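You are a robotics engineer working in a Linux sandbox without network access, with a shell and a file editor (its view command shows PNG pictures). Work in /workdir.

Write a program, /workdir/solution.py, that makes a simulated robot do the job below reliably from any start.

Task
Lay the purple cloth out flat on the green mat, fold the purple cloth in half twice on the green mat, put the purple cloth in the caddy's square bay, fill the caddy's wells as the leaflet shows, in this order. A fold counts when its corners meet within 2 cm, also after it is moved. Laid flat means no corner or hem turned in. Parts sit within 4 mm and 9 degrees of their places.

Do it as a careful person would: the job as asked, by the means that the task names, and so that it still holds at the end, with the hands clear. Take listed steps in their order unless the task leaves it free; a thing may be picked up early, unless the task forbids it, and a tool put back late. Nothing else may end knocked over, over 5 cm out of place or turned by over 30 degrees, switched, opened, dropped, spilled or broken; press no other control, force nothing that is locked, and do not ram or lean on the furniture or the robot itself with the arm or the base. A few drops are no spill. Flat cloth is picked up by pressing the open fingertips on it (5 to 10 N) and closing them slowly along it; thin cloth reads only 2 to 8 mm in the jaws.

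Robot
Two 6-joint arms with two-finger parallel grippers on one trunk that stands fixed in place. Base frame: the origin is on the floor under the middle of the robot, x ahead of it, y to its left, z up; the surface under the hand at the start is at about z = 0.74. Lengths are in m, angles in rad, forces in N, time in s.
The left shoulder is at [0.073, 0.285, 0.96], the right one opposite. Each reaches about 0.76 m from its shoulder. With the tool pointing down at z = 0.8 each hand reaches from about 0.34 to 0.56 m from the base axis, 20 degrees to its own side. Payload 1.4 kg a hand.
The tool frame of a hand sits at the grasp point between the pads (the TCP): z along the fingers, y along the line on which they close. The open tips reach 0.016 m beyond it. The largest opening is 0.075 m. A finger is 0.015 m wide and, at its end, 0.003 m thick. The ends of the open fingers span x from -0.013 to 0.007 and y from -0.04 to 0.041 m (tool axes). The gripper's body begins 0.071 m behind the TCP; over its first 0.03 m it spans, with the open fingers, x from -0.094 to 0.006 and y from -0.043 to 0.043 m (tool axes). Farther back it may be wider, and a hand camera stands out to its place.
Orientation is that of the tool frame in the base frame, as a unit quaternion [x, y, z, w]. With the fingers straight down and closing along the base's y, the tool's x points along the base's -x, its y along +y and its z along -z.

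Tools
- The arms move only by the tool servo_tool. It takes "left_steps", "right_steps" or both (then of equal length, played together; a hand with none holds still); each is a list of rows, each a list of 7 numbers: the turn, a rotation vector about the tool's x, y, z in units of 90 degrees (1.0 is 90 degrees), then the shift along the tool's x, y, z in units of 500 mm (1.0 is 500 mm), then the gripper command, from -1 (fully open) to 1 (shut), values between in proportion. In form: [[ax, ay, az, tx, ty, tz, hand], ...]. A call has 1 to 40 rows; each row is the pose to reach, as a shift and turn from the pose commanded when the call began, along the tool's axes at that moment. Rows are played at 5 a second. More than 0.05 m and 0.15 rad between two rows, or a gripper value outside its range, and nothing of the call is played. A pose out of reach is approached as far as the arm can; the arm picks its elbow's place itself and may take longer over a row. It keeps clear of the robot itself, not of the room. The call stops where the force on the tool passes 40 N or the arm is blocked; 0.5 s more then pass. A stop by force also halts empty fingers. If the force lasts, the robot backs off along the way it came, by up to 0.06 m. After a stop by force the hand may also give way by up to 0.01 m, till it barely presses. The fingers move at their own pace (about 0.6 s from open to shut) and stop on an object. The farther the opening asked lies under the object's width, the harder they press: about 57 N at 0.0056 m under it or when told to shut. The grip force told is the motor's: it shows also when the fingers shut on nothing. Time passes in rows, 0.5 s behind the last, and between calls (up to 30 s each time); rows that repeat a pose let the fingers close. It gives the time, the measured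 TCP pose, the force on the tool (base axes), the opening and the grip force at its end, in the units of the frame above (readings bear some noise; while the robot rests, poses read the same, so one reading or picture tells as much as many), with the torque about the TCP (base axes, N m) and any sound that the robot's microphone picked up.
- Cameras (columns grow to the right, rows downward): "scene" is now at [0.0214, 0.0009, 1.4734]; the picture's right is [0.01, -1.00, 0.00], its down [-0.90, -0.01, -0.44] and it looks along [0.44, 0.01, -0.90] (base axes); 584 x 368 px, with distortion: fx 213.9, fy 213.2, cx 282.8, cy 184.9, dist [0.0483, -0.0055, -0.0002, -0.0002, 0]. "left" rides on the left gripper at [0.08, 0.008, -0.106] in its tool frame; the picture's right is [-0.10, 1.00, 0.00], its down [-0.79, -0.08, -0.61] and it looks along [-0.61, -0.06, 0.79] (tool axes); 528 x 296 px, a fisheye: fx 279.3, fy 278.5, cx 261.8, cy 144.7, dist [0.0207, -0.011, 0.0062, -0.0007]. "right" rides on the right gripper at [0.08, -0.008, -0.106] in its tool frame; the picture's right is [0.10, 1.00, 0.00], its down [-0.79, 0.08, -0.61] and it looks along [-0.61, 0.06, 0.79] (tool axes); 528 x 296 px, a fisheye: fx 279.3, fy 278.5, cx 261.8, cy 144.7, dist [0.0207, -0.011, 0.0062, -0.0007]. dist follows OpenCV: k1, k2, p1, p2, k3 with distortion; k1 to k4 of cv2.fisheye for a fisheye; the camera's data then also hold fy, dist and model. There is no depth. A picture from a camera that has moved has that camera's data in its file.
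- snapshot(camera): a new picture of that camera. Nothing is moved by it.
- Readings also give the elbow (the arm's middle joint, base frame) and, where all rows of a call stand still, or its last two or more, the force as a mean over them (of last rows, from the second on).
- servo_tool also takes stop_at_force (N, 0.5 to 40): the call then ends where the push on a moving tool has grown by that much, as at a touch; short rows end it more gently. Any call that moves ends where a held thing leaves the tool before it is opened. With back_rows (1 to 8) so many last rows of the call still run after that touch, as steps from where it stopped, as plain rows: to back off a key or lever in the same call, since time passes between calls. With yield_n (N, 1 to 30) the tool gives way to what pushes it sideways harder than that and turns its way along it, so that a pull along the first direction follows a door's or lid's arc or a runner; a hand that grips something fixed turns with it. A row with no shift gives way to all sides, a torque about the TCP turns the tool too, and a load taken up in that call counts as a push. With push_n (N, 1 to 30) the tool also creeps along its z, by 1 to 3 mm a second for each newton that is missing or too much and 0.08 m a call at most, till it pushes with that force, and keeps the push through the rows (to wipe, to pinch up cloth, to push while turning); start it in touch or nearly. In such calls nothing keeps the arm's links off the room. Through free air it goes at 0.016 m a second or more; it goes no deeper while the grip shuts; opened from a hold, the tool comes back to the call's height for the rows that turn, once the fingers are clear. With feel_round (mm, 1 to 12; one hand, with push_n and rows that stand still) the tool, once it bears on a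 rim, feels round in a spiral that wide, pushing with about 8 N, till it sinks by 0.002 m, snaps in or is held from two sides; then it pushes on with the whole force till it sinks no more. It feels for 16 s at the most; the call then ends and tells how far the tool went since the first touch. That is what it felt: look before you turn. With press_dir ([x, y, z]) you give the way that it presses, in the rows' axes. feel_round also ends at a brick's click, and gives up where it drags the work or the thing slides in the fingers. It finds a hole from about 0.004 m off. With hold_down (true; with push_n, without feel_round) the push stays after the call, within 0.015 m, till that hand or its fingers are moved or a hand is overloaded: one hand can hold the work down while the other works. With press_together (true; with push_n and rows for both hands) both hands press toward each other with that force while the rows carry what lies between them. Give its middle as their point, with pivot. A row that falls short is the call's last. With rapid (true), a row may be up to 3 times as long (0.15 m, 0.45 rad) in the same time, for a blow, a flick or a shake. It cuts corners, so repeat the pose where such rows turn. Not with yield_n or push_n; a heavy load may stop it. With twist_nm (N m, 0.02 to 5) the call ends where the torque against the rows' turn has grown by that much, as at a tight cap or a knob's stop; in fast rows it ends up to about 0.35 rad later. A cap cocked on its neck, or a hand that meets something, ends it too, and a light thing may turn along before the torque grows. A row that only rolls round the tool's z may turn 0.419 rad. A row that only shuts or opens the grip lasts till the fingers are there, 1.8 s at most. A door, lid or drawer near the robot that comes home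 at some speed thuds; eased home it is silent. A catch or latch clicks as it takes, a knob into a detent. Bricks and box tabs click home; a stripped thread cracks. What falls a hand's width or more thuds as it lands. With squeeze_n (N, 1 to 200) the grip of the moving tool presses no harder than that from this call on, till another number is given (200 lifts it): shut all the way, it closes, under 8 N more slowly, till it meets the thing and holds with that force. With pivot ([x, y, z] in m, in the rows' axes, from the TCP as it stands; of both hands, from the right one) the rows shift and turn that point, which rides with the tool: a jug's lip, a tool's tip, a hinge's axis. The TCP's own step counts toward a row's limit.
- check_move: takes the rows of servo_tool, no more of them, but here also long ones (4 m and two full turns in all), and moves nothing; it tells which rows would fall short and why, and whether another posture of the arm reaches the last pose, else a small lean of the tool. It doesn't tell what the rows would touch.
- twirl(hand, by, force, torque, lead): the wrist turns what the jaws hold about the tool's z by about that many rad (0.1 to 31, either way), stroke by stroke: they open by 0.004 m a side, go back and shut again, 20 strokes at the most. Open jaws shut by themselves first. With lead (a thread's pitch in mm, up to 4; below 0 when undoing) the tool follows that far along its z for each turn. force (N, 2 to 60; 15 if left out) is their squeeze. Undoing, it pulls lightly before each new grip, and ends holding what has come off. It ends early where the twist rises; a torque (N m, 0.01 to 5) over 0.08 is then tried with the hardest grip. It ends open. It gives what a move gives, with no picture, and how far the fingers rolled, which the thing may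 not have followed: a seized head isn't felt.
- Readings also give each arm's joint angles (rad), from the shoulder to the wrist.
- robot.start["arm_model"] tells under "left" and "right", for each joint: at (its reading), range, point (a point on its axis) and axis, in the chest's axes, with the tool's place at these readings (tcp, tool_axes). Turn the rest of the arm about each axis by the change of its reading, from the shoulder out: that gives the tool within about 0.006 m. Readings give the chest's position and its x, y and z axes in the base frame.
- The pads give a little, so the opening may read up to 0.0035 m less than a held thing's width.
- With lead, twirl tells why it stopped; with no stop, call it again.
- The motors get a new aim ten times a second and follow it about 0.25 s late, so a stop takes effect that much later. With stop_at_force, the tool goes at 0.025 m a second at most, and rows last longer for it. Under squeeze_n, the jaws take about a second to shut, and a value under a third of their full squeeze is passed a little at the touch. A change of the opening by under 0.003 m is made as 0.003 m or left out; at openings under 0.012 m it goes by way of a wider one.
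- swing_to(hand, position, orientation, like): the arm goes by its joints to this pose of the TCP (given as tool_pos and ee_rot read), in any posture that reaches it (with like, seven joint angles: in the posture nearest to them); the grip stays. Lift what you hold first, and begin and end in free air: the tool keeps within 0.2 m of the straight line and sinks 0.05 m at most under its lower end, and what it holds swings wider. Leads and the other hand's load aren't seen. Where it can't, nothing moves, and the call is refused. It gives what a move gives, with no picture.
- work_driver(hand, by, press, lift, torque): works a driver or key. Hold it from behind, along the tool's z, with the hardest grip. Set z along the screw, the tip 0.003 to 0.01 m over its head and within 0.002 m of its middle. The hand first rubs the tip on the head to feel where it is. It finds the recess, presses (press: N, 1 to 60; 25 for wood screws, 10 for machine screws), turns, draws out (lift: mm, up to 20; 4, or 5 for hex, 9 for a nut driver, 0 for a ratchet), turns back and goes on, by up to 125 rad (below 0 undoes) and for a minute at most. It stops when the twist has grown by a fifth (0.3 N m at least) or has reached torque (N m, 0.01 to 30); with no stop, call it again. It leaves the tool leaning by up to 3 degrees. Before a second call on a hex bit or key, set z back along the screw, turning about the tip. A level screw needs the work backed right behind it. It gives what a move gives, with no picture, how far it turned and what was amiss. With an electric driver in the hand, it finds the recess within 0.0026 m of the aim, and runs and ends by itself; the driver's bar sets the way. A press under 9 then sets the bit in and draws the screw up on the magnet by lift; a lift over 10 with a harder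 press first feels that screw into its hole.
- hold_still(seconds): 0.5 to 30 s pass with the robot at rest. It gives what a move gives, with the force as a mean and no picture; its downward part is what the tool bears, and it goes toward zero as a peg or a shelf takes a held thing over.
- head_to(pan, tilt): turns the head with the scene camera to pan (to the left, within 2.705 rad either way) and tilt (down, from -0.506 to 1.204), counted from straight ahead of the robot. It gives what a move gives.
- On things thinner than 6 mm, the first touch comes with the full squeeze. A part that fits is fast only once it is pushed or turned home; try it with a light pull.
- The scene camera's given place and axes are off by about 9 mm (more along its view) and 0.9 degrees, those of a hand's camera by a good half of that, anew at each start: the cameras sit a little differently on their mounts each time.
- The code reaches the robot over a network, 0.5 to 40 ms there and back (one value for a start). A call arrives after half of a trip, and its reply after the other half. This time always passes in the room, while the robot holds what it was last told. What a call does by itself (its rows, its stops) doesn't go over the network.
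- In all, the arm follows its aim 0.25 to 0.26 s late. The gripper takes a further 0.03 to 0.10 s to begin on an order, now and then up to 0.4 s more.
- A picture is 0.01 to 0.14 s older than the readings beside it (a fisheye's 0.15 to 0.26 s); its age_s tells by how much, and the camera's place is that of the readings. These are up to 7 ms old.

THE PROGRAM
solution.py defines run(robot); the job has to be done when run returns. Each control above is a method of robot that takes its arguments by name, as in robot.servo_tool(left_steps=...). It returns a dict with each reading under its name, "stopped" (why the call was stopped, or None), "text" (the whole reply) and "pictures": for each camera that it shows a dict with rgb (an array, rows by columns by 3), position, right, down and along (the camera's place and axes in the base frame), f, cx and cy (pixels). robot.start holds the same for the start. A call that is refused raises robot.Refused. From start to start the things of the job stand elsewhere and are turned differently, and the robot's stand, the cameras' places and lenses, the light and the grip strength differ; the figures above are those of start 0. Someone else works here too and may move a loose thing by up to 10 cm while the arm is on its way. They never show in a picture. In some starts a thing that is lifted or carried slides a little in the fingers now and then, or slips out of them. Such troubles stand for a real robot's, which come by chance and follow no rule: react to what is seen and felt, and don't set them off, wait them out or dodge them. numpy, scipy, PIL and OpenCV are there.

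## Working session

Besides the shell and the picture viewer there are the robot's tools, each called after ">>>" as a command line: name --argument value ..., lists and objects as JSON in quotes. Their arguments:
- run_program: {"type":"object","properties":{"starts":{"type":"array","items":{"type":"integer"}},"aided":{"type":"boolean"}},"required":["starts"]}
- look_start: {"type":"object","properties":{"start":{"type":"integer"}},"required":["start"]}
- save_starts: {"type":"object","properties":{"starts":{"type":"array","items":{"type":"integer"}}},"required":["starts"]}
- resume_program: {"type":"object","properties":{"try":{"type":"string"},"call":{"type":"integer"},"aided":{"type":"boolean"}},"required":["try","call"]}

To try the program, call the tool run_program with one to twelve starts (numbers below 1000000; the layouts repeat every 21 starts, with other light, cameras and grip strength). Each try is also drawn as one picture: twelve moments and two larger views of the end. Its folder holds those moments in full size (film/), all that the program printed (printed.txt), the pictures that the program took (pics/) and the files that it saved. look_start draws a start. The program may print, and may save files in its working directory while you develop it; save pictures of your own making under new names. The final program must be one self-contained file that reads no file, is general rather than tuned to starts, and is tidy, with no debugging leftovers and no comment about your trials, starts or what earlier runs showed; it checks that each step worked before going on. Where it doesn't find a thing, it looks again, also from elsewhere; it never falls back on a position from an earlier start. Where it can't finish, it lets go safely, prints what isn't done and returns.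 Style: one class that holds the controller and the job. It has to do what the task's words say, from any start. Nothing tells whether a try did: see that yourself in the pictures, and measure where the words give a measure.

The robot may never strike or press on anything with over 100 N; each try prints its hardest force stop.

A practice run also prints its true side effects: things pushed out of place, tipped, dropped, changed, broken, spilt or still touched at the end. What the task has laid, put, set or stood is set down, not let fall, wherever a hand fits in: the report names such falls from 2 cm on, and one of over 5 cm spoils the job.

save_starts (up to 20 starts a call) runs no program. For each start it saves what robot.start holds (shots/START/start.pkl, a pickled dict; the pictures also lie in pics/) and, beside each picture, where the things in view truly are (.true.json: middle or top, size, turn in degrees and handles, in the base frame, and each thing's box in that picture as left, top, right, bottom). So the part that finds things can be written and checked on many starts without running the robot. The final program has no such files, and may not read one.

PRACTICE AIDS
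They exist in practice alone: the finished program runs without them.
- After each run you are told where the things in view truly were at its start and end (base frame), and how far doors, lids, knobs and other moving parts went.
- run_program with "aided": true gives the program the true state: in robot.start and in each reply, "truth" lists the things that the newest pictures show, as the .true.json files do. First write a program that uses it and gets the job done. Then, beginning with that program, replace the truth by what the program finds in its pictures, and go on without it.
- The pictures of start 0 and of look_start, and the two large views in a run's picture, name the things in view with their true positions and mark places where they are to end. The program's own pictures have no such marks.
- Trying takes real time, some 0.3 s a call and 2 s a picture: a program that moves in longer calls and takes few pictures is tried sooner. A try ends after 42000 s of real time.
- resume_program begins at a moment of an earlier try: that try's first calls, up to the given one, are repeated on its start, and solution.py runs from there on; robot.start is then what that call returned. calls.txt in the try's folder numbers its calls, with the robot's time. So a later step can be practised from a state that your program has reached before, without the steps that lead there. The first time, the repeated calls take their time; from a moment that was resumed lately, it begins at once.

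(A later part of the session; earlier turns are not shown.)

>>> run_program --starts '[1036,1037,1038,1039,1040,1041,1042,1043,1044,1045,1046,1047]'

```text
start 1036: the program ran to its end; ended at 687 s after 441 calls; force stops 0; side effects: none; picture: runs/242_start1036/film.png
truly, at the start (base frame, m): purple cloth middle [0.459, 0.081, 0.749], its own corners [[0.562, 0.047, 0.762], [0.276, 0.082, 0.766], [0.332, 0.086, 0.748], [0.614, 0.154, 0.743]], 43% lying open; green mat top [0.442, 0.375, 0.741], turned -77.0 degrees; caddy's square bay top [0.582, -0.084, 0.745], turned -77.0 degrees; wax tin middle [0.43, -0.119, 0.76], turned -78.0 degrees; chrome paste tin middle [0.496, -0.331, 0.76], turned -81.0 degrees; alloy polish bottle middle [0.392, -0.057, 0.782], turned 8.0 degrees; touch-up paint bottle middle [0.318, -0.111, 0.77], turned 51.0 degrees; visor spray bottle middle [0.422, -0.281, 0.785], turned -30.0 degrees; saddle soap bottle middle [0.37, -0.153, 0.78], turned 107.0 degrees; spoke brush middle [0.39, -0.361, 0.777], turned -106.0 degrees; caddy middle [0.596, -0.143, 0.755], turned -77.0 degrees
truly, at the end (base frame, m): purple cloth middle [0.569, -0.085, 0.758], its own corners [[0.477, -0.051, 0.776], [0.483, -0.041, 0.759], [0.484, -0.045, 0.748], [0.481, -0.049, 0.78]], 26% lying open; green mat top [0.442, 0.375, 0.741], turned -77.0 degrees; caddy's square bay top [0.582, -0.084, 0.745], turned -77.0 degrees; wax tin middle [0.551, -0.22, 0.765], turned -96.0 degrees; chrome paste tin middle [0.61, -0.206, 0.765], turned -59.0 degrees; alloy polish bottle middle [0.668, -0.193, 0.787], turned -19.0 degrees; touch-up paint bottle middle [0.557, -0.281, 0.775], turned 16.0 degrees; visor spray bottle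 middle [0.64, -0.261, 0.79], turned -30.0 degrees; saddle soap bottle middle [0.687, -0.25, 0.785], turned 118.0 degrees; spoke brush middle [0.597, -0.272, 0.782], turned -97.0 degrees; orange t-shirt middle [0.213, 0.72, 0.778], its own corners (two of the hem, then the upper outer ends) [[0.142, 0.703, 0.741], [0.208, 0.732, 0.741], [0.287, 0.64, 0.741], [0.145, 0.789, 0.741]], the middle of its top edge [0.292, 0.728, 0.747], 19% lying open
Trying again, as the wax tin does not stand in its well.

start 1037: the program ran to its end; ended at 680 s after 433 calls; force stops 0; side effects: none; picture: runs/242_start1037/film.png
truly, at the start (base frame, m): purple cloth middle [0.429, 0.107, 0.749], its own corners [[0.517, 0.046, 0.762], [0.253, 0.159, 0.766], [0.308, 0.148, 0.748], [0.598, 0.133, 0.743]], 43% lying open; green mat top [0.495, 0.394, 0.741], turned -93.0 degrees; caddy's square bay top [0.5, -0.085, 0.745], turned -93.0 degrees; wax tin middle [0.306, -0.125, 0.76], turned 164.0 degrees; chrome paste tin middle [0.352, 0.0, 0.76], turned 111.0 degrees; alloy polish bottle middle [0.244, -0.031, 0.782], turned 36.0 degrees; touch-up paint bottle middle [0.243, -0.194, 0.77], turned -20.0 degrees; visor spray bottle middle [0.348, -0.193, 0.785], turned 21.0 degrees; saddle soap bottle middle [0.261, -0.256, 0.78], turned -136.0 degrees; spoke brush middle [0.338, -0.313, 0.777], turned -81.0 degrees; caddy middle [0.496, -0.146, 0.755], turned -93.0 degrees
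truly, at the end (base frame, m): purple cloth middle [0.494, -0.09, 0.758], its own corners [[0.412, -0.047, 0.762], [0.419, -0.031, 0.758], [0.422, -0.036, 0.75], [0.393, -0.061, 0.781]], 29% lying open; green mat top [0.495, 0.394, 0.741], turned -93.0 degrees; caddy's square bay top [0.499, -0.085, 0.745], turned -93.0 degrees; wax tin middle [0.432, -0.209, 0.765], turned 143.0 degrees; chrome paste tin middle [0.494, -0.212, 0.765], turned 76.0 degrees; alloy polish bottle middle [0.551, -0.214, 0.787], turned -28.0 degrees; touch-up paint bottle middle [0.42, -0.268, 0.775], turned -80.0 degrees; visor spray bottle middle [0.506, -0.272, 0.79], turned 4.0 degrees; saddle soap bottle middle [0.554, -0.275, 0.785], turned 155.0 degrees; spoke brush middle [0.461, -0.269, 0.782], turned -74.0 degrees; orange t-shirt middle [0.372, 0.789, 0.778], its own corners (two of the hem, then the upper outer ends) [[0.299, 0.793, 0.741], [0.371, 0.803, 0.741], [0.421, 0.692, 0.741], [0.327, 0.875, 0.741]], the middle of its top edge [0.451, 0.775, 0.747], 19% lying open

start 1038: the program ran to its end; ended at 1096 s after 708 calls; force stops 0; side effects: none; picture: runs/242_start1038/film.png
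truly, at the start (base frame, m): purple cloth middle [0.444, 0.077, 0.749], its own corners [[0.552, 0.077, 0.762], [0.27, 0.02, 0.766], [0.322, 0.042, 0.748], [0.568, 0.195, 0.743]], 43% lying open; green mat top [0.335, 0.351, 0.741], turned -58.0 degrees; caddy's square bay top [0.612, -0.041, 0.745], turned -58.0 degrees; wax tin middle [0.456, -0.142, 0.76], turned 160.0 degrees; chrome paste tin middle [0.543, -0.28, 0.76], turned -63.0 degrees; alloy polish bottle middle [0.486, -0.214, 0.782], turned 154.0 degrees; touch-up paint bottle middle [0.546, -0.206, 0.77], turned -146.0 degrees; visor spray bottle middle [0.487, -0.337, 0.785], turned -43.0 degrees; saddle soap bottle middle [0.374, -0.101, 0.78], turned -163.0 degrees; spoke brush middle [0.415, -0.217, 0.777], turned 168.0 degrees
truly, at the end (base frame, m): purple cloth middle [0.603, -0.055, 0.758], its own corners [[0.507, -0.031, 0.76], [0.509, -0.019, 0.76], [0.508, -0.025, 0.749], [0.515, -0.021, 0.766]], 27% lying open; green mat top [0.335, 0.351, 0.741], turned -58.0 degrees; caddy's square bay top [0.605, -0.045, 0.745], turned -60.0 degrees; wax tin middle [0.559, -0.239, 0.765], turned 106.0 degrees; chrome paste tin middle [0.668, -0.154, 0.765], turned -95.0 degrees; alloy polish bottle middle [0.719, -0.125, 0.787], turned 148.0 degrees; touch-up paint bottle middle [0.639, -0.24, 0.775], turned -169.0 degrees; visor spray bottle middle [0.713, -0.198, 0.79], turned -21.0 degrees; saddle soap bottle middle [0.374, -0.101, 0.78], turned -163.0 degrees; spoke brush middle [0.674, -0.22, 0.782], turned 162.0 degrees; orange t-shirt middle [0.009, 0.606, 0.778], its own corners (two of the hem, then the upper outer ends) [[-0.053, 0.567, 0.741], [0.0, 0.616, 0.741], [0.105, 0.553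, 0.741], [-0.077, 0.651, 0.741]], the middle of its top edge [0.082, 0.638, 0.747], 19% lying open; folded yellow t-shirt middle [0.201, 0.736, 0.771], turned -57.0 degrees; folded blue t-shirt middle [0.215, 0.735, 0.75], turned -60.0 degrees
Trying again, as the chrome paste tin is no longer under the hand.
Trying again, as the fingers missed the wax tin.
Trying again, as the fingers missed the wax tin.
Trying again, as the fingers missed the wax tin.
Trying again, as the fingers missed the wax tin.
Trying again, as the fingers missed the wax tin.
Trying again, as the fingers missed the wax tin.
Trying again, as the fingers missed the wax tin.
Trying again, as the fingers missed the wax tin.
Trying again, as the fingers missed the wax tin.
Trying again, as the fingers missed the wax tin.
Trying again, as the fingers missed the wax tin.
Not done: filling the wells (the saddle soap bottle could not be put into its well).

start 1039: the program ran to its end; ended at 807 s after 512 calls; force stops 0; side effects: none; picture: runs/242_start1039/film.png
truly, at the start (base frame, m): purple cloth middle [0.482, 0.069, 0.749], its own corners [[0.571, 0.008, 0.762], [0.306, 0.12, 0.766], [0.362, 0.109, 0.748], [0.652, 0.096, 0.743]], 43% lying open; green mat top [0.548, 0.356, 0.741], turned -93.0 degrees; caddy's square bay top [0.554, -0.123, 0.745], turned -93.0 degrees; wax tin middle [0.314, -0.125, 0.76], turned -27.0 degrees; chrome paste tin middle [0.35, -0.248, 0.76], turned -39.0 degrees; alloy polish bottle middle [0.312, -0.05, 0.782], turned 32.0 degrees; touch-up paint bottle middle [0.354, -0.328, 0.77], turned 153.0 degrees; visor spray bottle middle [0.404, -0.327, 0.785], turned -62.0 degrees; saddle soap bottle middle [0.417, -0.05, 0.78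], turned 150.0 degrees; spoke brush middle [0.394, -0.154, 0.777], turned 117.0 degrees; caddy middle [0.551, -0.184, 0.755], turned -93.0 degrees
truly, at the end (base frame, m): purple cloth middle [0.546, -0.125, 0.758], its own corners [[0.471, -0.055, 0.767], [0.471, -0.056, 0.75], [0.486, -0.063, 0.748], [0.463, -0.068, 0.773]], 27% lying open; green mat top [0.548, 0.356, 0.741], turned -93.0 degrees; caddy's square bay top [0.554, -0.123, 0.745], turned -93.0 degrees; wax tin middle [0.486, -0.248, 0.765], turned -56.0 degrees; chrome paste tin middle [0.548, -0.249, 0.765], turned -45.0 degrees; alloy polish bottle middle [0.607, -0.252, 0.787], turned -10.0 degrees; touch-up paint bottle middle [0.476, -0.307, 0.775], turned 160.0 degrees; visor spray bottle middle [0.562, -0.311, 0.79], turned -59.0 degrees; saddle soap bottle middle [0.61, -0.312, 0.785], turned 111.0 degrees; spoke brush middle [0.517, -0.308, 0.782], turned 91.0 degrees
Trying again, as the left hand missed its corner of the cloth.

start 1040: the program ran to its end; ended at 766 s after 524 calls; force stops 0; side effects: none; picture: runs/242_start1040/film.png
truly, at the start (base frame, m): purple cloth middle [0.531, -0.209, 0.749], its own corners [[0.628, -0.255, 0.762], [0.349, -0.187, 0.766], [0.405, -0.189, 0.748], [0.693, -0.155, 0.743]], 43% lying open; green mat top [0.549, 0.085, 0.741], turned -83.0 degrees; caddy's square bay top [0.633, -0.387, 0.745], turned -83.0 degrees; wax tin middle [0.412, -0.489, 0.76], turned 68.0 degrees; chrome paste tin middle [0.462, -0.358, 0.76], turned -9.0 degrees; alloy polish bottle middle [0.499, -0.573, 0.782], turned 27.0 degrees; touch-up paint bottle middle [0.444, -0.639, 0.77], turned 32.0 degrees; visor spray bottle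 middle [0.435, -0.583, 0.785], turned -165.0 degrees; saddle soap bottle middle [0.396, -0.343, 0.78], turned -105.0 degrees; spoke brush middle [0.495, -0.501, 0.777], turned 171.0 degrees
truly, at the end (base frame, m): purple cloth middle [0.603, -0.395, 0.758], its own corners [[0.519, -0.342, 0.76], [0.527, -0.329, 0.759], [0.526, -0.336, 0.748], [0.528, -0.337, 0.766]], 27% lying open; green mat top [0.549, 0.085, 0.741], turned -83.0 degrees; caddy's square bay top [0.605, -0.388, 0.745], turned -89.0 degrees; wax tin middle [0.55, -0.514, 0.765], turned 77.0 degrees; chrome paste tin middle [0.608, -0.514, 0.765], turned -109.0 degrees; alloy polish bottle middle [0.667, -0.513, 0.787], turned 5.0 degrees; touch-up paint bottle middle [0.54, -0.576, 0.775], turned 0.0 degrees; visor spray bottle middle [0.625, -0.574, 0.79], turned -135.0 degrees; saddle soap bottle middle [0.674, -0.573, 0.785], turned -120.0 degrees; spoke brush middle [0.581, -0.575, 0.782], turned 175.0 degrees; orange t-shirt middle [0.362, 0.456, 0.776], its own corners (two of the hem, then the upper outer ends) [[0.289, 0.446, 0.741], [0.358, 0.467, 0.741], [0.426, 0.366, 0.741], [0.302, 0.531, 0.741]], the middle of its top edge [0.441, 0.453, 0.747], 19% lying open

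start 1041: the program ran to its end; ended at 586 s after 395 calls; force stops 0; side effects: none; picture: runs/242_start1041/film.png
truly, at the start (base frame, m): purple cloth middle [0.425, -0.22, 0.749], its own corners [[0.515, -0.279, 0.762], [0.247, -0.174, 0.766], [0.303, -0.184, 0.748], [0.593, -0.188, 0.743]], 43% lying open; green mat top [0.481, 0.069, 0.741], turned -91.0 degrees; caddy's square bay top [0.502, -0.41, 0.745], turned -91.0 degrees; wax tin middle [0.354, -0.432, 0.76], turned -89.0 degrees; chrome paste tin middle [0.328, -0.62, 0.76], turned 100.0 degrees; alloy polish bottle middle [0.352, -0.337, 0.782], turned -26.0 degrees; touch-up paint bottle middle [0.353, -0.501, 0.77], turned -58.0 degrees; visor spray bottle middle [0.258, -0.597, 0.785], turned 107.0 degrees; saddle soap bottle middle [0.259, -0.447, 0.78], turned 88.0 degrees; spoke brush middle [0.245, -0.385, 0.777], turned -16.0 degrees; caddy middle [0.501, -0.471, 0.755], turned -91.0 degrees
truly, at the end (base frame, m): purple cloth middle [0.495, -0.412, 0.758], its own corners [[0.418, -0.355, 0.761], [0.419, -0.346, 0.758], [0.425, -0.349, 0.748], [0.419, -0.353, 0.766]], 27% lying open; green mat top [0.481, 0.069, 0.741], turned -91.0 degrees; caddy's square bay top [0.502, -0.41, 0.745], turned -91.0 degrees; wax tin middle [0.441, -0.535, 0.765], turned -96.0 degrees; chrome paste tin middle [0.502, -0.537, 0.765], turned 122.0 degrees; alloy polish bottle middle [0.558, -0.537, 0.787], turned -44.0 degrees; touch-up paint bottle middle [0.43, -0.595, 0.775], turned -63.0 degrees; visor spray bottle middle [0.516, -0.597, 0.79], turned 138.0 degrees; saddle soap bottle middle [0.563, -0.6, 0.785], turned 107.0 degrees; spoke brush middle [0.471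, -0.596, 0.782], turned 25.0 degrees; orange t-shirt middle [0.345, 0.46, 0.777], its own corners (two of the hem, then the upper outer ends) [[0.272, 0.461, 0.741], [0.343, 0.473, 0.741], [0.397, 0.364, 0.741], [0.297, 0.544, 0.741]], the middle of its top edge [0.424, 0.448, 0.747], 19% lying open

start 1042: the program ran to its end; ended at 749 s after 502 calls; force stops 0; side effects: none; picture: runs/242_start1042/film.png
truly, at the start (base frame, m): purple cloth middle [0.466, -0.227, 0.749], its own corners [[0.565, -0.271, 0.762], [0.284, -0.21, 0.766], [0.341, -0.21, 0.748], [0.628, -0.17, 0.744]], 42% lying open; green mat top [0.499, 0.062, 0.741], turned -82.0 degrees; caddy's square bay top [0.593, -0.408, 0.745], turned -82.0 degrees; wax tin middle [0.367, -0.499, 0.76], turned 136.0 degrees; chrome paste tin middle [0.439, -0.627, 0.76], turned 69.0 degrees; alloy polish bottle middle [0.345, -0.366, 0.782], turned -81.0 degrees; touch-up paint bottle middle [0.451, -0.516, 0.77], turned -21.0 degrees; visor spray bottle middle [0.41, -0.563, 0.785], turned -87.0 degrees; saddle soap bottle middle [0.43, -0.404, 0.78], turned 171.0 degrees; spoke brush middle [0.334, -0.569, 0.777], turned 102.0 degrees
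truly, at the end (base frame, m): purple cloth middle [0.572, -0.416, 0.758], its own corners [[0.491, -0.36, 0.76], [0.491, -0.359, 0.754], [0.493, -0.361, 0.748], [0.492, -0.366, 0.766]], 26% lying open; green mat top [0.499, 0.062, 0.741], turned -82.0 degrees; caddy's square bay top [0.572, -0.413, 0.745], turned -86.0 degrees; wax tin middle [0.524, -0.543, 0.765], turned 141.0 degrees; chrome paste tin middle [0.582, -0.54, 0.765], turned 14.0 degrees; alloy polish bottle middle [0.64, -0.534, 0.787], turned -92.0 degrees; touch-up paint bottle middle [0.518, -0.605, 0.775], turned -35.0 degrees; visor spray bottle middle [0.603, -0.598, 0.79], turned -52.0 degrees; saddle soap bottle middle [0.651, -0.594, 0.785], turned 160.0 degrees; spoke brush middle [0.559, -0.603, 0.782], turned 147.0 degrees; orange t-shirt middle [0.304, 0.427, 0.777], its own corners (two of the hem, then the upper outer ends) [[0.231, 0.416, 0.741], [0.299, 0.44, 0.741], [0.369, 0.34, 0.741], [0.242, 0.503, 0.741]], the middle of its top edge [0.383, 0.427, 0.747], 19% lying open

start 1043: the program ran to its end; ended at 648 s after 410 calls; force stops 0; side effects: none; picture: runs/242_start1043/film.png
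truly, at the start (base frame, m): purple cloth middle [0.511, 0.047, 0.749], its own corners [[0.604, -0.008, 0.762], [0.332, 0.086, 0.766], [0.388, 0.079, 0.748], [0.678, 0.085, 0.743]], 43% lying open; green mat top [0.557, 0.338, 0.741], turned -89.0 degrees; caddy's square bay top [0.596, -0.14, 0.745], turned -89.0 degrees; wax tin middle [0.418, -0.08, 0.76], turned -17.0 degrees; chrome paste tin middle [0.442, -0.241, 0.76], turned 85.0 degrees; alloy polish bottle middle [0.447, -0.323, 0.782], turned -72.0 degrees; touch-up paint bottle middle [0.341, -0.212, 0.77], turned 87.0 degrees; visor spray bottle middle [0.353, -0.359, 0.785], turned 80.0 degrees; saddle soap bottle middle [0.401, -0.165, 0.78], turned -20.0 degrees; spoke brush middle [0.331, -0.023, 0.777], turned 53.0 degrees
truly, at the end (base frame, m): purple cloth middle [0.587, -0.141, 0.758], its own corners [[0.512, -0.082, 0.762], [0.509, -0.077, 0.757], [0.512, -0.077, 0.751], [0.516, -0.081, 0.767]], 26% lying open; green mat top [0.557, 0.338, 0.741], turned -89.0 degrees; caddy's square bay top [0.596, -0.14, 0.745], turned -89.0 degrees; wax tin middle [0.538, -0.267, 0.765], turned -44.0 degrees; chrome paste tin middle [0.598, -0.265, 0.765], turned 80.0 degrees; alloy polish bottle middle [0.657, -0.265, 0.787], turned -68.0 degrees; touch-up paint bottle middle [0.53, -0.327, 0.775], turned 67.0 degrees; visor spray bottle middle [0.616, -0.326, 0.79], turned 88.0 degrees; saddle soap bottle middle [0.664, -0.325, 0.785], turned -19.0 degrees; spoke brush middle [0.571, -0.327, 0.782], turned 6.0 degrees; orange t-shirt middle [0.406, 0.723, 0.778], its own corners (two of the hem, then the upper outer ends) [[0.332, 0.722, 0.741], [0.403, 0.737, 0.741], [0.461, 0.629, 0.741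], [0.354, 0.806, 0.741]], the middle of its top edge [0.485, 0.715, 0.747], 19% lying open

start 1044: the program ran to its end; ended at 695 s after 443 calls; force stops 0; side effects: none; picture: runs/242_start1044/film.png
truly, at the start (base frame, m): purple cloth middle [0.52, 0.054, 0.749], its own corners [[0.604, -0.013, 0.762], [0.348, 0.118, 0.766], [0.402, 0.103, 0.748], [0.69, 0.069, 0.743]], 43% lying open; green mat top [0.606, 0.336, 0.741], turned -97.0 degrees; caddy's square bay top [0.577, -0.143, 0.745], turned -97.0 degrees; wax tin middle [0.334, -0.17, 0.76], turned -175.0 degrees; chrome paste tin middle [0.393, -0.343, 0.76], turned -31.0 degrees; alloy polish bottle middle [0.401, -0.262, 0.782], turned 119.0 degrees; touch-up paint bottle middle [0.326, -0.303, 0.77], turned -99.0 degrees; visor spray bottle middle [0.313, -0.243, 0.785], turned 140.0 degrees; saddle soap bottle middle [0.358, -0.074, 0.78], turned 42.0 degrees; spoke brush middle [0.417, -0.145, 0.777], turned -44.0 degrees; caddy middle [0.57, -0.203, 0.755], turned -97.0 degrees
truly, at the end (base frame, m): purple cloth middle [0.576, -0.142, 0.757], its own corners [[0.513, -0.066, 0.769], [0.503, -0.071, 0.756], [0.504, -0.076, 0.748], [0.506, -0.074, 0.765]], 27% lying open; green mat top [0.606, 0.336, 0.741], turned -97.0 degrees; caddy's square bay top [0.577, -0.143, 0.745], turned -97.0 degrees; wax tin middle [0.501, -0.26, 0.765], turned 164.0 degrees; chrome paste tin middle [0.562, -0.268, 0.765], turned -19.0 degrees; alloy polish bottle middle [0.62, -0.275, 0.787], turned 114.0 degrees; touch-up paint bottle middle [0.486, -0.319, 0.775], turned -119.0 degrees; visor spray bottle middle [0.571, -0.329, 0.79], turned 98.0 degrees; saddle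 soap bottle middle [0.619, -0.335, 0.785], turned 1.0 degrees; spoke brush middle [0.527, -0.324, 0.782], turned -72.0 degrees

start 1045: the program ran to its end; ended at 633 s after 417 calls; force stops 0; side effects: none; picture: runs/242_start1045/film.png
truly, at the start (base frame, m): purple cloth middle [0.491, -0.181, 0.749], its own corners [[0.589, -0.226, 0.762], [0.309, -0.16, 0.766], [0.366, -0.162, 0.748], [0.654, -0.126, 0.743]], 43% lying open; green mat top [0.507, 0.113, 0.741], turned -83.0 degrees; caddy's square bay top [0.595, -0.359, 0.745], turned -83.0 degrees; wax tin middle [0.443, -0.525, 0.76], turned 32.0 degrees; chrome paste tin middle [0.366, -0.461, 0.76], turned -83.0 degrees; alloy polish bottle middle [0.317, -0.226, 0.782], turned -176.0 degrees; touch-up paint bottle middle [0.447, -0.423, 0.77], turned -144.0 degrees; visor spray bottle middle [0.449, -0.604, 0.785], turned -143.0 degrees; saddle soap bottle middle [0.365, -0.397, 0.78], turned 143.0 degrees; spoke brush middle [0.441, -0.335, 0.777], turned 30.0 degrees; caddy middle [0.602, -0.419, 0.755], turned -83.0 degrees
truly, at the end (base frame, m): purple cloth middle [0.587, -0.365, 0.758], its own corners [[0.5, -0.325, 0.768], [0.501, -0.314, 0.756], [0.505, -0.317, 0.748], [0.503, -0.32, 0.771]], 26% lying open; green mat top [0.507, 0.113, 0.741], turned -83.0 degrees; caddy's square bay top [0.595, -0.358, 0.745], turned -83.0 degrees; wax tin middle [0.549, -0.491, 0.765], turned 42.0 degrees; chrome paste tin middle [0.612, -0.484, 0.765], turned -92.0 degrees; alloy polish bottle middle [0.668, -0.477, 0.787], turned 119.0 degrees; touch-up paint bottle middle [0.548, -0.552, 0.775], turned -154.0 degrees; visor spray bottle middle [0.634,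 -0.542, 0.79], turned -111.0 degrees; saddle soap bottle middle [0.683, -0.537, 0.785], turned 132.0 degrees; spoke brush middle [0.589, -0.547, 0.782], turned 20.0 degrees; orange t-shirt middle [0.318, 0.481, 0.778], its own corners (two of the hem, then the upper outer ends) [[0.245, 0.472, 0.741], [0.314, 0.494, 0.741], [0.382, 0.393, 0.741], [0.258, 0.558, 0.741]], the middle of its top edge [0.397, 0.48, 0.747], 19% lying open

start 1046: the program ran to its end; ended at 645 s after 412 calls; force stops 0; side effects: none; picture: runs/242_start1046/film.png
truly, at the start (base frame, m): purple cloth middle [0.489, 0.094, 0.749], its own corners [[0.573, 0.027, 0.762], [0.317, 0.157, 0.766], [0.371, 0.142, 0.748], [0.659, 0.109, 0.743]], 43% lying open; green mat top [0.574, 0.376, 0.741], turned -97.0 degrees; caddy's square bay top [0.547, -0.103, 0.745], turned -97.0 degrees; wax tin middle [0.394, -0.046, 0.76], turned 115.0 degrees; chrome paste tin middle [0.305, -0.215, 0.76], turned 105.0 degrees; alloy polish bottle middle [0.362, -0.145, 0.782], turned 16.0 degrees; touch-up paint bottle middle [0.297, -0.124, 0.77], turned 53.0 degrees; visor spray bottle middle [0.376, -0.301, 0.785], turned -156.0 degrees; saddle soap bottle middle [0.306, -0.041, 0.78], turned -69.0 degrees; spoke brush middle [0.387, -0.24, 0.777], turned -69.0 degrees; caddy middle [0.54, -0.163, 0.755], turned -97.0 degrees
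truly, at the end (base frame, m): purple cloth middle [0.535, -0.106, 0.758], its own corners [[0.467, -0.037, 0.76], [0.474, -0.029, 0.757], [0.477, -0.032, 0.748], [0.471, -0.035, 0.766]], 26% lying open; green mat top [0.574, 0.376, 0.741], turned -97.0 degrees; caddy's square bay top [0.547, -0.103, 0.745], turned -97.0 degrees; wax tin middle [0.471, -0.221, 0.765], turned 87.0 degrees; chrome paste tin middle [0.532, -0.229, 0.765], turned 69.0 degrees; alloy polish bottle middle [0.59, -0.235, 0.787], turned -5.0 degrees; touch-up paint bottle middle [0.456, -0.28, 0.775], turned 0.0 degrees; visor spray bottle middle [0.542, -0.29, 0.79], turned -154.0 degrees; saddle soap bottle middle [0.589, -0.296, 0.785], turned -115.0 degrees; spoke brush middle [0.497, -0.285, 0.782], turned -60.0 degrees

start 1047: the program ran to its end; ended at 587 s after 398 calls; force stops 0; side effects: none; picture: runs/242_start1047/film.png
truly, at the start (base frame, m): purple cloth middle [0.41, -0.176, 0.749], its own corners [[0.506, -0.225, 0.762], [0.229, -0.147, 0.766], [0.286, -0.151, 0.748], [0.575, -0.128, 0.743]], 43% lying open; green mat top [0.439, 0.117, 0.741], turned -85.0 degrees; caddy's square bay top [0.506, -0.357, 0.745], turned -85.0 degrees; wax tin middle [0.338, -0.324, 0.76], turned -78.0 degrees; chrome paste tin middle [0.366, -0.425, 0.76], turned -81.0 degrees; alloy polish bottle middle [0.303, -0.437, 0.782], turned -162.0 degrees; touch-up paint bottle middle [0.307, -0.499, 0.77], turned 20.0 degrees; visor spray bottle middle [0.368, -0.494, 0.785], turned -38.0 degrees; saddle soap bottle middle [0.232, -0.352, 0.78], turned 24.0 degrees; spoke brush middle [0.323, -0.565, 0.777], turned 166.0 degrees; caddy middle [0.511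, -0.418, 0.755], turned -85.0 degrees
truly, at the end (base frame, m): purple cloth middle [0.502, -0.356, 0.758], its own corners [[0.418, -0.303, 0.76], [0.414, -0.302, 0.755], [0.419, -0.303, 0.748], [0.428, -0.307, 0.766]], 26% lying open; green mat top [0.439, 0.117, 0.741], turned -85.0 degrees; caddy's square bay top [0.506, -0.357, 0.745], turned -85.0 degrees; wax tin middle [0.457, -0.488, 0.765], turned -99.0 degrees; chrome paste tin middle [0.517, -0.482, 0.765], turned -80.0 degrees; alloy polish bottle middle [0.575, -0.478, 0.787], turned -134.0 degrees; touch-up paint bottle middle [0.453, -0.548, 0.775], turned 27.0 degrees; visor spray bottle middle [0.538, -0.542, 0.79], turned -24.0 degrees; saddle soap bottle middle [0.586, -0.538, 0.785], turned 94.0 degrees; spoke brush middle [0.494, -0.545, 0.782], turned -179.0 degrees; orange t-shirt middle [0.265, 0.493, 0.778], its own corners (two of the hem, then the upper outer ends) [[0.192, 0.487, 0.741], [0.261, 0.506, 0.741], [0.326, 0.403, 0.741], [0.208, 0.572, 0.741]], the middle of its top edge [0.344, 0.489, 0.747], 19% lying open
```

```bash
cd /workdir && for d in runs/242_*; do echo $d; cat $d/printed.txt; done
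```

```text
runs/242_start1036
Trying again, as the wax tin does not stand in its well.
runs/242_start1037
runs/242_start1038
Trying again, as the chrome paste tin is no longer under the hand.
Trying again, as the fingers missed the wax tin.
Trying again, as the fingers missed the wax tin.
Trying again, as the fingers missed the wax tin.
Trying again, as the fingers missed the wax tin.
Trying again, as the fingers missed the wax tin.
Trying again, as the fingers missed the wax tin.
Trying again, as the fingers missed the wax tin.
Trying again, as the fingers missed the wax tin.
Trying again, as the fingers missed the wax tin.
Trying again, as the fingers missed the wax tin.
Trying again, as the fingers missed the wax tin.
Not done: filling the wells (the saddle soap bottle could not be put into its well).
runs/242_start1039
Trying again, as the left hand missed its corner of the cloth.
runs/242_start1040
runs/242_start1041
runs/242_start1042
runs/242_start1043
runs/242_start1044
runs/242_start1045
runs/242_start1046
runs/242_start1047
```

```bash
cd /workdir && ls runs | grep 242_ && cat runs/242_start1038/printed.txt | head -60 && wc -l solution.py src/*.py
```

```text
242_start1036
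242_start1037
242_start1038
242_start1039
242_start1040
242_start1041
242_start1042
242_start1043
242_start1044
242_start1045
242_start1046
242_start1047
Trying again, as the chrome paste tin is no longer under the hand.
Trying again, as the fingers missed the wax tin.
Trying again, as the fingers missed the wax tin.
Trying again, as the fingers missed the wax tin.
Trying again, as the fingers missed the wax tin.
Trying again, as the fingers missed the wax tin.
Trying again, as the fingers missed the wax tin.
Trying again, as the fingers missed the wax tin.
Trying again, as the fingers missed the wax tin.
Trying again, as the fingers missed the wax tin.
Trying again, as the fingers missed the wax tin.
Trying again, as the fingers missed the wax tin.
Not done: filling the wells (the saddle soap bottle could not be put into its well).
  2194 solution.py
   116 src/p0_head.py
   261 src/p1_geo.py
   416 src/p2_vis.py
   350 src/p3_ctl.py
   102 src/p3z_world.py
   571 src/p4_cloth.py
   342 src/p5_parts.py
    32 src/p6_job.py
     4 src/tail.py
  4388 total
```

```bash
cd /workdir && cat src/p5_parts.py
```

```text
    # ---- Filling the wells -------------------------------------------------------------
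    def plan_hold(self, part, foot, height, lean, play, dips=(0,)):
        """The roomiest pose in which the right hand holds a part that stands at `foot`, and tilts it by one of `dips`."""
        opening, facing, options = 2 * (part.radius + play), bearing("right", foot), []
        moved, shut = {part: (foot, np.eye(3))}, 2 * part_radius(part, height / part.height) - 0.002
        for swivel, dip in product(np.arange(-1.8, 1.81, 0.15), dips):
            tip, axes = holding_pose(foot, height, facing + swivel, lean)
            q, margin = self.solve("right", (tip, axes))
            if margin > 0.1:
                tilt = turn(dip * np.cross(UP, axes[:, 1]))
                poses = [(tip, axes)] + [(foot + tilt @ (tip - foot) + lift, tilt @ axes)
                                         for lift in (0.012 * UP, 0.035 * UP + 0.008 * towards(facing))]
                fingers, body = np.min([self.clearance(poses[index], width, moved) for index, width in ((0, opening), (0, shut), (1, shut))], 0)
                lacks = np.maximum([abs(swivel), 0.008 - fingers, 0.02 - body, 0.03 - gap_to_robot(poses[0]), 1.0 - q[2]], 0)
                cost = lacks @ [0.15, 60, 30, 30, 2]
                options.append((cost, poses, cost, dip))
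        poses, cost, dip = self.choose("right", options, opening, moved, (0.002, 0.004))
        return SimpleNamespace(cost=cost, height=height, pose=poses[0], axes=poses[0][1], side=np.sign(dip) * poses[0][1][:, 1])

    def plan_move(self, part):
        """How the right hand takes a loose part, and how it sets it into its well; grips that have failed come last."""
        heights = [(0, 0.034), (0.2, 0.6 * part.height), (0.6, part.height - 0.005)][:1 if part.profile is TIN else 3]
        grips = sorted((extra + abs(lean - 0.2) + self.failed_grips.count((part, height)), height, lean)
                       for extra, height in heights for lean in np.arange(0, 1.01, 0.1))
        least, best = np.inf, None
        for cost, height, lean in grips:
            if cost < least:
                with suppress(Trouble):
                    seating = self.plan_hold(part, self.well(part) + 0.003 * UP, height, lean, 0.004, (DIP, -DIP))
                    taking = self.plan_hold(part, self.poses[part][0], height, lean, 0.01)
                    if cost + taking.cost + seating.cost < least:
                        least, best = cost + taking.cost + seating.cost, (taking, seating)
        if best is None:
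            raise NoRoom(f"the hand has no way to move the {part.name}")
        return best

    def guesses_round(self, part, views, pose, within, step, headings):
        """The misfit and the pose that fit best within a square round `pose`, for the part standing and for each heading."""
        steps = np.arange(-within, within + step / 2, step)
        spots = self.resting(part, grid((*spot_under(part, pose)[:2], 0), steps, steps, 0).reshape(-1, 3))
        return [(row.min(), (feet[row.argmin()], axes)) for row, feet, axes in zip(*part_guesses(views, part, spots, headings))]

    def spot_part(self, part, views, within, headings, limit):
        """Looks for a loose part round its last place, and refines its pose. Tells whether it was found."""
        guesses = []
        for _, pose in self.guesses_round(part, views, self.poses[part], within, 0.004, headings):
            turned = () if upright(pose) else heading(pose[1][:, 2]) + np.arange(-0.12, 0.13, 0.06)
            guesses += self.guesses_round(part, views, pose, 0.004, 0.001, turned)
        misfit, pose = min(guesses, key=lambda guess: guess[0])
        found = misfit < (limit if upright(pose) else limit - 0.06)
        if found:
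            self.poses[part] = pose
            if np.linalg.norm(pose[0] - self.well(part)) < 0.004:
                self.seated.append(part)
            elif upright(pose):
                self.poses[part] = fit_part(views[-1], part, pose, [0.002] * 2 + [1e-4] * 4, 0.003)
        return found

    def inspect_part(self, part):
        """Looks at a loose part as the hand will come to it and, unless it plainly stands there, from other sides."""
        hand, (eye, lens), spot, views = "right", self.mount["right"], spot_under(part, self.poses[part]), []
        headings = np.arange(0, 6.2, 0.3)
        self.rise(hand, z=0.875)
        if self.stands(part):
            with suppress(Trouble):
                axes = self.plan_move(part)[0].axes
                ray, offset = axes @ lens @ [0, -0.4, 1], axes @ (eye - TIP)
                tip = spot + ray * (0.865 + offset[2] - spot[2]) / ray[2] - offset
                tip[0] += max(SHOULDER_PLATE[1][0] + 0.02 - tip[0] - offset[0], 0) * (tip[1] + offset[1] > SHOULDER_PLATE[0][1])
                self.swing({hand: self.reach(hand, tip, axes)}, {hand: FULL_OPENING})
                views.append(self.look(hand))
                if self.spot_part(part, views, 0.016, headings if part in self.lost else (), 0.4) and self.stands(part):
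                    return
        for roll in np.sign(self.mat[2] - bearing(hand, spot)) * np.array([0.8, -0.8]):
            self.swing({hand: self.viewpoint(hand, spot, 0.27, roll, 0.875, 0.25)}, {hand: FULL_OPENING})
            views.append(self.look(hand))
            if not self.spot_part(part, views, 0.056, headings, 0.56):
                self.lose(part, spot)
                raise Trouble(f"the {part.name} is not where it was seen")
            if self.stands(part):
                return

    def stands(self, part):
        return upright(self.poses[part])

    def still_there(self, part):
        """Whether the hand, just over a part, sees it where it was."""
        view, pose = self.look("right", ()), self.poses[part]
        near, wide = (self.guesses_round(part, [view], pose, within, 0.002, ())[0][0] for within in (0.008, 0.04))
        return near < min(0.56, wide + 0.03)

    def grasp_part(self, part, tip, axes, play=0.01):
        """Comes down round a part and shuts the fingers, which draws it to their middle."""
        hand, (foot, posture), opening = "right", self.poses[part], 2 * (part.radius + play)
        self.follow({hand: [(at_height(tip, foot[2] + 0.115), axes)]}, openings={hand: opening}, adapt=True)
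        clear = foot[2] + max(part.height * posture[2, 2], part.radius) + 0.012 - tip[2]
        self.follow({hand: [(tip + clear * UP, axes)]}, 0.012)
        if part not in [*self.lost, *self.seated] and upright((foot, posture)) and not self.still_there(part):
            self.lose(part)
            raise Trouble(f"the {part.name} is no longer under the hand")
        self.touch_down({hand: (tip, axes)}, 0, clear)
        self.settle({hand: tip}, 0.0015, 2)
        self.grip({hand: 0.0}, squeeze_n=200)
        if not part.radius < self.width(hand) + 0.004 < 2 * part.radius + 0.01:
            self.grip({hand: opening})
            self.lose(part, spot_under(part, self.poses[part]))
            raise Trouble(f"the fingers missed the {part.name}")
        tip, axes = self.pose(hand)
        axis = unit(posture[:, 2] @ axes * [1, 0, 1])
        self.held = {part: ((foot - tip) @ axes * [1, 0, 1], about_y(np.arctan2(axis[0], axis[2])))}

    def free_spots(self, part):
        """The spots on the table that leave most room round a part and are handy for the right arm."""
        spots = self.table_spots(0.025)
        gaps = [gap_to_part(spots, other, pose) for other, pose in self.poses.items() if other is not part]
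        gaps += [gap_to_box(local(spots, self.caddy)[:, :2], -CADDY_HALF - [0.1, 0], CADDY_HALF),
                 *(local(spots, self.mat)[:, :2] + [0.26, 0.72]).T]
        strain = np.abs(np.linalg.norm((spots - arm_base("right"))[:, :2], axis=1) - 0.38)
        return spots[np.argsort(strain - 4 * np.minimum(np.min(gaps, 0), 0.09))[:12]]

    def plan_aside(self, part):
        """The poses in which the hand takes a part and stands it on a free spot, or at least lays it there more handily."""
        (foot, posture), spots = self.poses[part], self.free_spots(part)
        slants = (0.2, 0.4, 0.6, 0.8) if self.stands(part) else (0.95, 1.05, 0.85, 1.15, 1.57, 1.35, 1.8, 2.0, 2.2)
        for play, share, slant, side in product((0.01, 0.004), (0.58, 0.85, 0.3), slants, (1, -1)):
            options, lean, opening, height = [], side * slant, 2 * (part.radius + play), max(share * part.height, 0.026)
            sideways = holding_pose(np.zeros(3), height, np.pi * (lean < 0), lean)
            with suppress(Trouble):
                first = (self.plan_hold(part, foot, height, lean, play).pose if self.stands(part) else
                         compose((foot + 0.002 * UP, lying_axes(heading(posture[:, 2]))), sideways))
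                self.choose("right", [(0, [first, (first[0] + 0.06 * UP, first[1])])], opening, {part: (foot, posture)}, (0, 0.004))
                for (cost, spot), swivel in product(enumerate(spots), np.arange(-3, 3.1, 0.3)):
                    angle = bearing("right", spot) + swivel
                    bed = spot + part.radius * UP + part.height / 2 * towards(angle), lying_axes(angle + np.pi)
                    pose = holding_pose(spot, height, angle, lean) if slant < 1.2 else compose(bed, sideways)
                    options.append((0.1 * cost + abs(swivel), [pose, (pose[0] + 0.08 * UP, pose[1])]))
                return first, self.choose("right", options, opening, {part: (foot - UP, posture)}, (0.01, 0.008))[0][0], play
        raise NoRoom(f"the hand has no way to set the {part.name} aside")

    def set_aside(self, part):
        """Stands a part that has fallen over, or is in the way, on a free spot of the table."""
        first, last, play = self.plan_aside(part)
        self.swing({"right": self.reach("right", at_height(first[0], 0.88), first[1])})
        self.grasp_part(part, *first, play)
        self.carry_part(part, [(at_height(first[0], 0.87), first[1])])
        self.swing({"right": self.reach("right", at_height(last[0], 0.9), last[1])})
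        self.carry_part(part, [(last[0] + 0.025 * UP, last[1])])
        self.follow({"right": [(last[0] - 0.002 * UP, last[1])]}, 0.005)
        self.release_part(part)

    def held_foot(self, part):
        return compose(self.pose("right"), self.held[part])[0]

    def carrying_pose(self, part, foot, axes, tilt=np.zeros(3)):
        """The pose, with about these axes, that has the held part's foot at `foot` and its top tilted as given."""
        held = self.held[part]
        axes = turn(np.cross(axes @ held[1][:, 2], unit(UP + tilt))) @ axes
        return foot - axes @ held[0], axes

    def carrying_height(self, part, axes):
        """How high the held part's foot has to be for it and the hand to pass over all that is on the way to its well."""
        start, end = self.pose("right"), self.carrying_pose(part, at_height(self.well(part), self.held_foot(part)[2]), axes)
        for lift in np.arange(0.045, 0.12, 0.01):
            gaps = []
            for share in np.linspace(0, 1, 20):
                pose = nudged(between(start, end, share), np.r_[lift * UP, 0, 0, 0])
                foot, posture = compose(pose, self.held[part])
                gaps += self.clearance(pose, self.width("right"), {part: (foot - UP, posture)})
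                gaps += [gap_to_part(foot + part.radius * np.array([towards(angle) for angle in range(19)]), other, there).min()
                         for other, there in self.poses.items() if other is not part]
            if min(gaps) > 0.014:
                break
        return self.held_foot(part)[2] + lift

    def carry_part(self, part, route):
        done = self.follow({"right": route}, 0.015, adapt=True)
        if not done:
            self.reply = self.robot.hold_still(seconds=1.0)
        if self.width("right") < 0.008:
            self.poses[part] = self.resting(part, self.held_foot(part)[None])[0], np.eye(3)
            self.held = {}
            self.lose(part)
            raise Trouble(f"the {part.name} slipped out of the fingers")
        return done

    def release_part(self, part):
        tip, axes = self.pose("right")
        self.poses[part] = compose((tip, axes), self.held.pop(part))
        self.grip({"right": self.width("right") + 0.01})
        self.follow({"right": [(at_height(tip, self.poses[part][0][2] + part.height + 0.025), axes)]}, 0.015, adapt=True)

    def line_up(self, part, grasp):
        """Looks at the held part and its well together. Gives the well's place as the arm reckons it."""
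        view = self.look("right", ("caddy",))
        tool = view.tool[0] + view.tool[1] @ TIP, view.tool[1]
        for other in self.seated:
            if np.linalg.norm(self.well(other) - view.pose[0]) < np.linalg.norm(self.well(part) - view.pose[0]):
                view.hidden = np.maximum(view.hidden, part_mask(view, other, self.poses[other]))
        foot, axes = fit_part(view, part, compose(tool, grasp), [0.002, 0.001, 0.0004, 0.005, 0.005, 1e-4], 0.003)
        self.held[part] = tool[1].T @ (foot - tool[0]), tool[1].T @ axes
        return self.held_foot(part) + self.well(part) - foot

    def dip_part(self, part, well, seating):
        """Dips the tilted part's low edge into the well, which centres it, and rights it on the way down."""
        def pose(offset, height, tilt, across=0.0):
            foot = well + offset * seating.side + across * np.cross(seating.side, UP) + height * UP
            return self.carrying_pose(part, foot, seating.axes, tilt * seating.side)

        start = pose(-0.0015, 0.024 + DIP * part.radius, DIP)
        self.follow({"right": [start]}, 0.004)
        if self.pose("right")[0][2] > start[0][2] + 0.01:
            return False
        self.settle({"right": start[0]}, 0.001)
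        spirals = [[(radius * np.sin(angle) * 0.7, radius * np.cos(angle)) for angle in np.arange(0, 7, 1.05)] + [(0, 0)]
                   for radius in (0.005, 0.009)]
        for stage, enough in (([(-0.0015, 0.018, DIP), (0.0015, 0.014, DIP), (0.001, 0.009, DIP)], 0.0125),
                              ([(0, 0.005, 0), (0, -0.001, 0)], 0.007)):
            for stations in [stage] + [[(offset, *stage[-1][1:], across) for offset, across in spiral] for spiral in spirals]:
                self.follow({"right": [pose(*station) for station in stations]}, 0.003 if stations is stage else 0.005)
                if self.held_foot(part)[2] - well[2] < enough:
                    break
            else:
                return False
        return True

    def seat_part(self, part):
        """Sets a standing part into its well, or back where it stood if it will not go in."""
        taking, seating = self.plan_move(part)
        self.grasp_part(part, *taking.pose)
        (tip, axes), well, grasp, high = self.pose("right"), self.well(part), self.held[part], self.carrying_height(part, seating.axes)
        lifted = tip + (high - self.held_foot(part)[2]) * UP, axes
        route = [lifted, self.carrying_pose(part, at_height(well, high), seating.axes)]
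        for across in (0, 0.004, -0.004, 0):
            if not self.carry_part(part, route + [self.carrying_pose(part, well + 0.037 * UP, seating.axes, DIP * seating.side)]):
                break
            route, well = [], self.line_up(part, grasp)
            if self.dip_part(part, well + across * np.cross(seating.side, UP), seating):
                self.release_part(part)
                return
        # The part may have slid down in the fingers, so it goes back higher and is set down by touch.
        self.rise("right", z=lifted[0][2] + 0.028)
        self.carry_part(part, [(lifted[0] + 0.028 * UP, axes), (tip + 0.035 * UP, axes)])
        self.press(["right"], 4.0)
        self.release_part(part)
        self.lose(part)
        self.failed_grips.append((part, seating.height))
        self.measure_caddy()
        raise Trouble(f"the {part.name} did not go into its well")

    def check_well(self, part):
        """Makes sure that the part that was just let go stands on the floor of its well."""
        self.poses[part] = self.well(part), np.eye(3)
        self.spot_part(part, [self.look("right", ("caddy",))], 0.012, (), 0.56)
        if part not in self.seated:
            self.lose(part)
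            raise Trouble(f"the {part.name} does not stand in its well")

    def slide_caddy(self, shift):
        """Slides the caddy by the tin in its nearest well."""
        hand, tin, holds = "right", next(part for part in PARTS if part.well == 0), []
        self.measure_caddy()
        for lean in np.arange(0, 1.01, 0.1):
            with suppress(Trouble):
                hold = self.plan_hold(tin, self.well(tin), 0.0375, lean, 0.006)
                holds.append((hold.cost + lean, [hold.pose, (hold.pose[0] + shift + 0.03 * unit(shift), hold.axes)]))
        tip, axes = self.choose(hand, holds, FULL_OPENING, room=(-1, -1))[0][0]
        self.hover({hand: (tip, axes)}, FULL_OPENING, rise=0.09)
        self.look(hand, ("caddy",))
        self.grasp_part(tin, tip, axes, 0.006)
        self.seated.remove(tin)
        for _ in range(18):
            left = (tip + shift - self.pose(hand)[0]) @ unit(shift)
            if left < 0.004 or np.linalg.norm(self.reply[hand + "_force"]) > 28 or self.width(hand) < tin.radius:
                break
            goal = tip + shift - max(left - 0.015, 0) * unit(shift) + 0.003 * UP
            self.play({hand: self.command[hand] + np.outer([0.3, 0.6, 0.9], self.solve(hand, (goal, axes))[0] - self.joints(hand))})
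        self.play({hand: np.linspace(self.command[hand], self.joints(hand), 4)[1:]})
        self.caddy[:2] += (self.held_foot(tin) - self.well(tin))[:2]
        self.release_part(tin)
        self.measure_caddy()
        self.hover({hand: (tip + shift, self.reach(hand, tip + shift, tool_axes(bearing(hand, tip), 0.2))[1])}, FULL_OPENING, rise=0.1)
        self.check_well(tin)

    def room_before_caddy(self):
        """How far the caddy can be drawn towards the robot, and the loose part that stops it."""
        front = outline(np.c_[CADDY_HALF * [[-1, -1.1], [-1, 1.1]], [0.75, 0.75]], 0.004, closed=False)[0]
        for room, part in product(np.arange(0, 0.12, 0.002), self.loose()):
            if gap_to_part(place(front - [room, 0, 0], self.caddy), part, self.poses[part]).min() < 0.01 + 0.15 * room:
                break
        return room, part

    def clear_round(self, part):
        """Sets the nearest loose neighbour of a part aside."""
        middle = spot_under(part, self.poses[part]) + 0.02 * UP
        gaps = {other: gap_to_part(middle, other, self.poses[other]) for other in self.loose() if other is not part}
        for other in sorted(gaps, key=gaps.get):
            if gaps[other] < 0.1:
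                with suppress(NoRoom):
                    self.inspect_part(other)
                    self.set_aside(other)
                    return

    def advance(self, part):
        """Takes the next step towards seating a part; a well at the arm's limit is first drawn nearer."""
        excess = distance("right", self.well(part)) - (0.62 if part.profile is TIN else 0.65)
        room, nearest = self.room_before_caddy()
        far = excess > 0.025 and any(other.well == 0 for other in self.seated)
        if far and room > excess - 0.015:
            self.slide_caddy(-min(room, excess) * towards(self.caddy[2]))
            return
        part = nearest if far else part
        self.inspect_part(part)
        if part in self.seated:
            return
        try:
            if far or not self.stands(part):
                self.set_aside(part)
            else:
                self.seat_part(part)
                self.check_well(part)
        except NoRoom:
            self.clear_round(part)
            raise

    def fill_wells(self):
        """Seats the parts step by step as the leaflet shows, and slides the caddy back if it was drawn nearer."""
        tries, home = [], at_height(self.caddy, 0)
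        while self.loose():
            self.survey_table()
            part = min(self.loose(), key=lambda part: (part.step, tries.count(part) // 3))
            if tries.count(part) > 11:
                raise Trouble(f"the {part.name} could not be put into its well")
            tries.append(part)
            try:
                self.advance(part)
            except Trouble as trouble:
                print(f"Trying again, as {trouble}.")
        for _ in range(3):
            shift = home - at_height(self.caddy, 0)
            if np.linalg.norm(shift) > 0.035:
                self.slide_caddy(shift - 0.02 * unit(shift))
```

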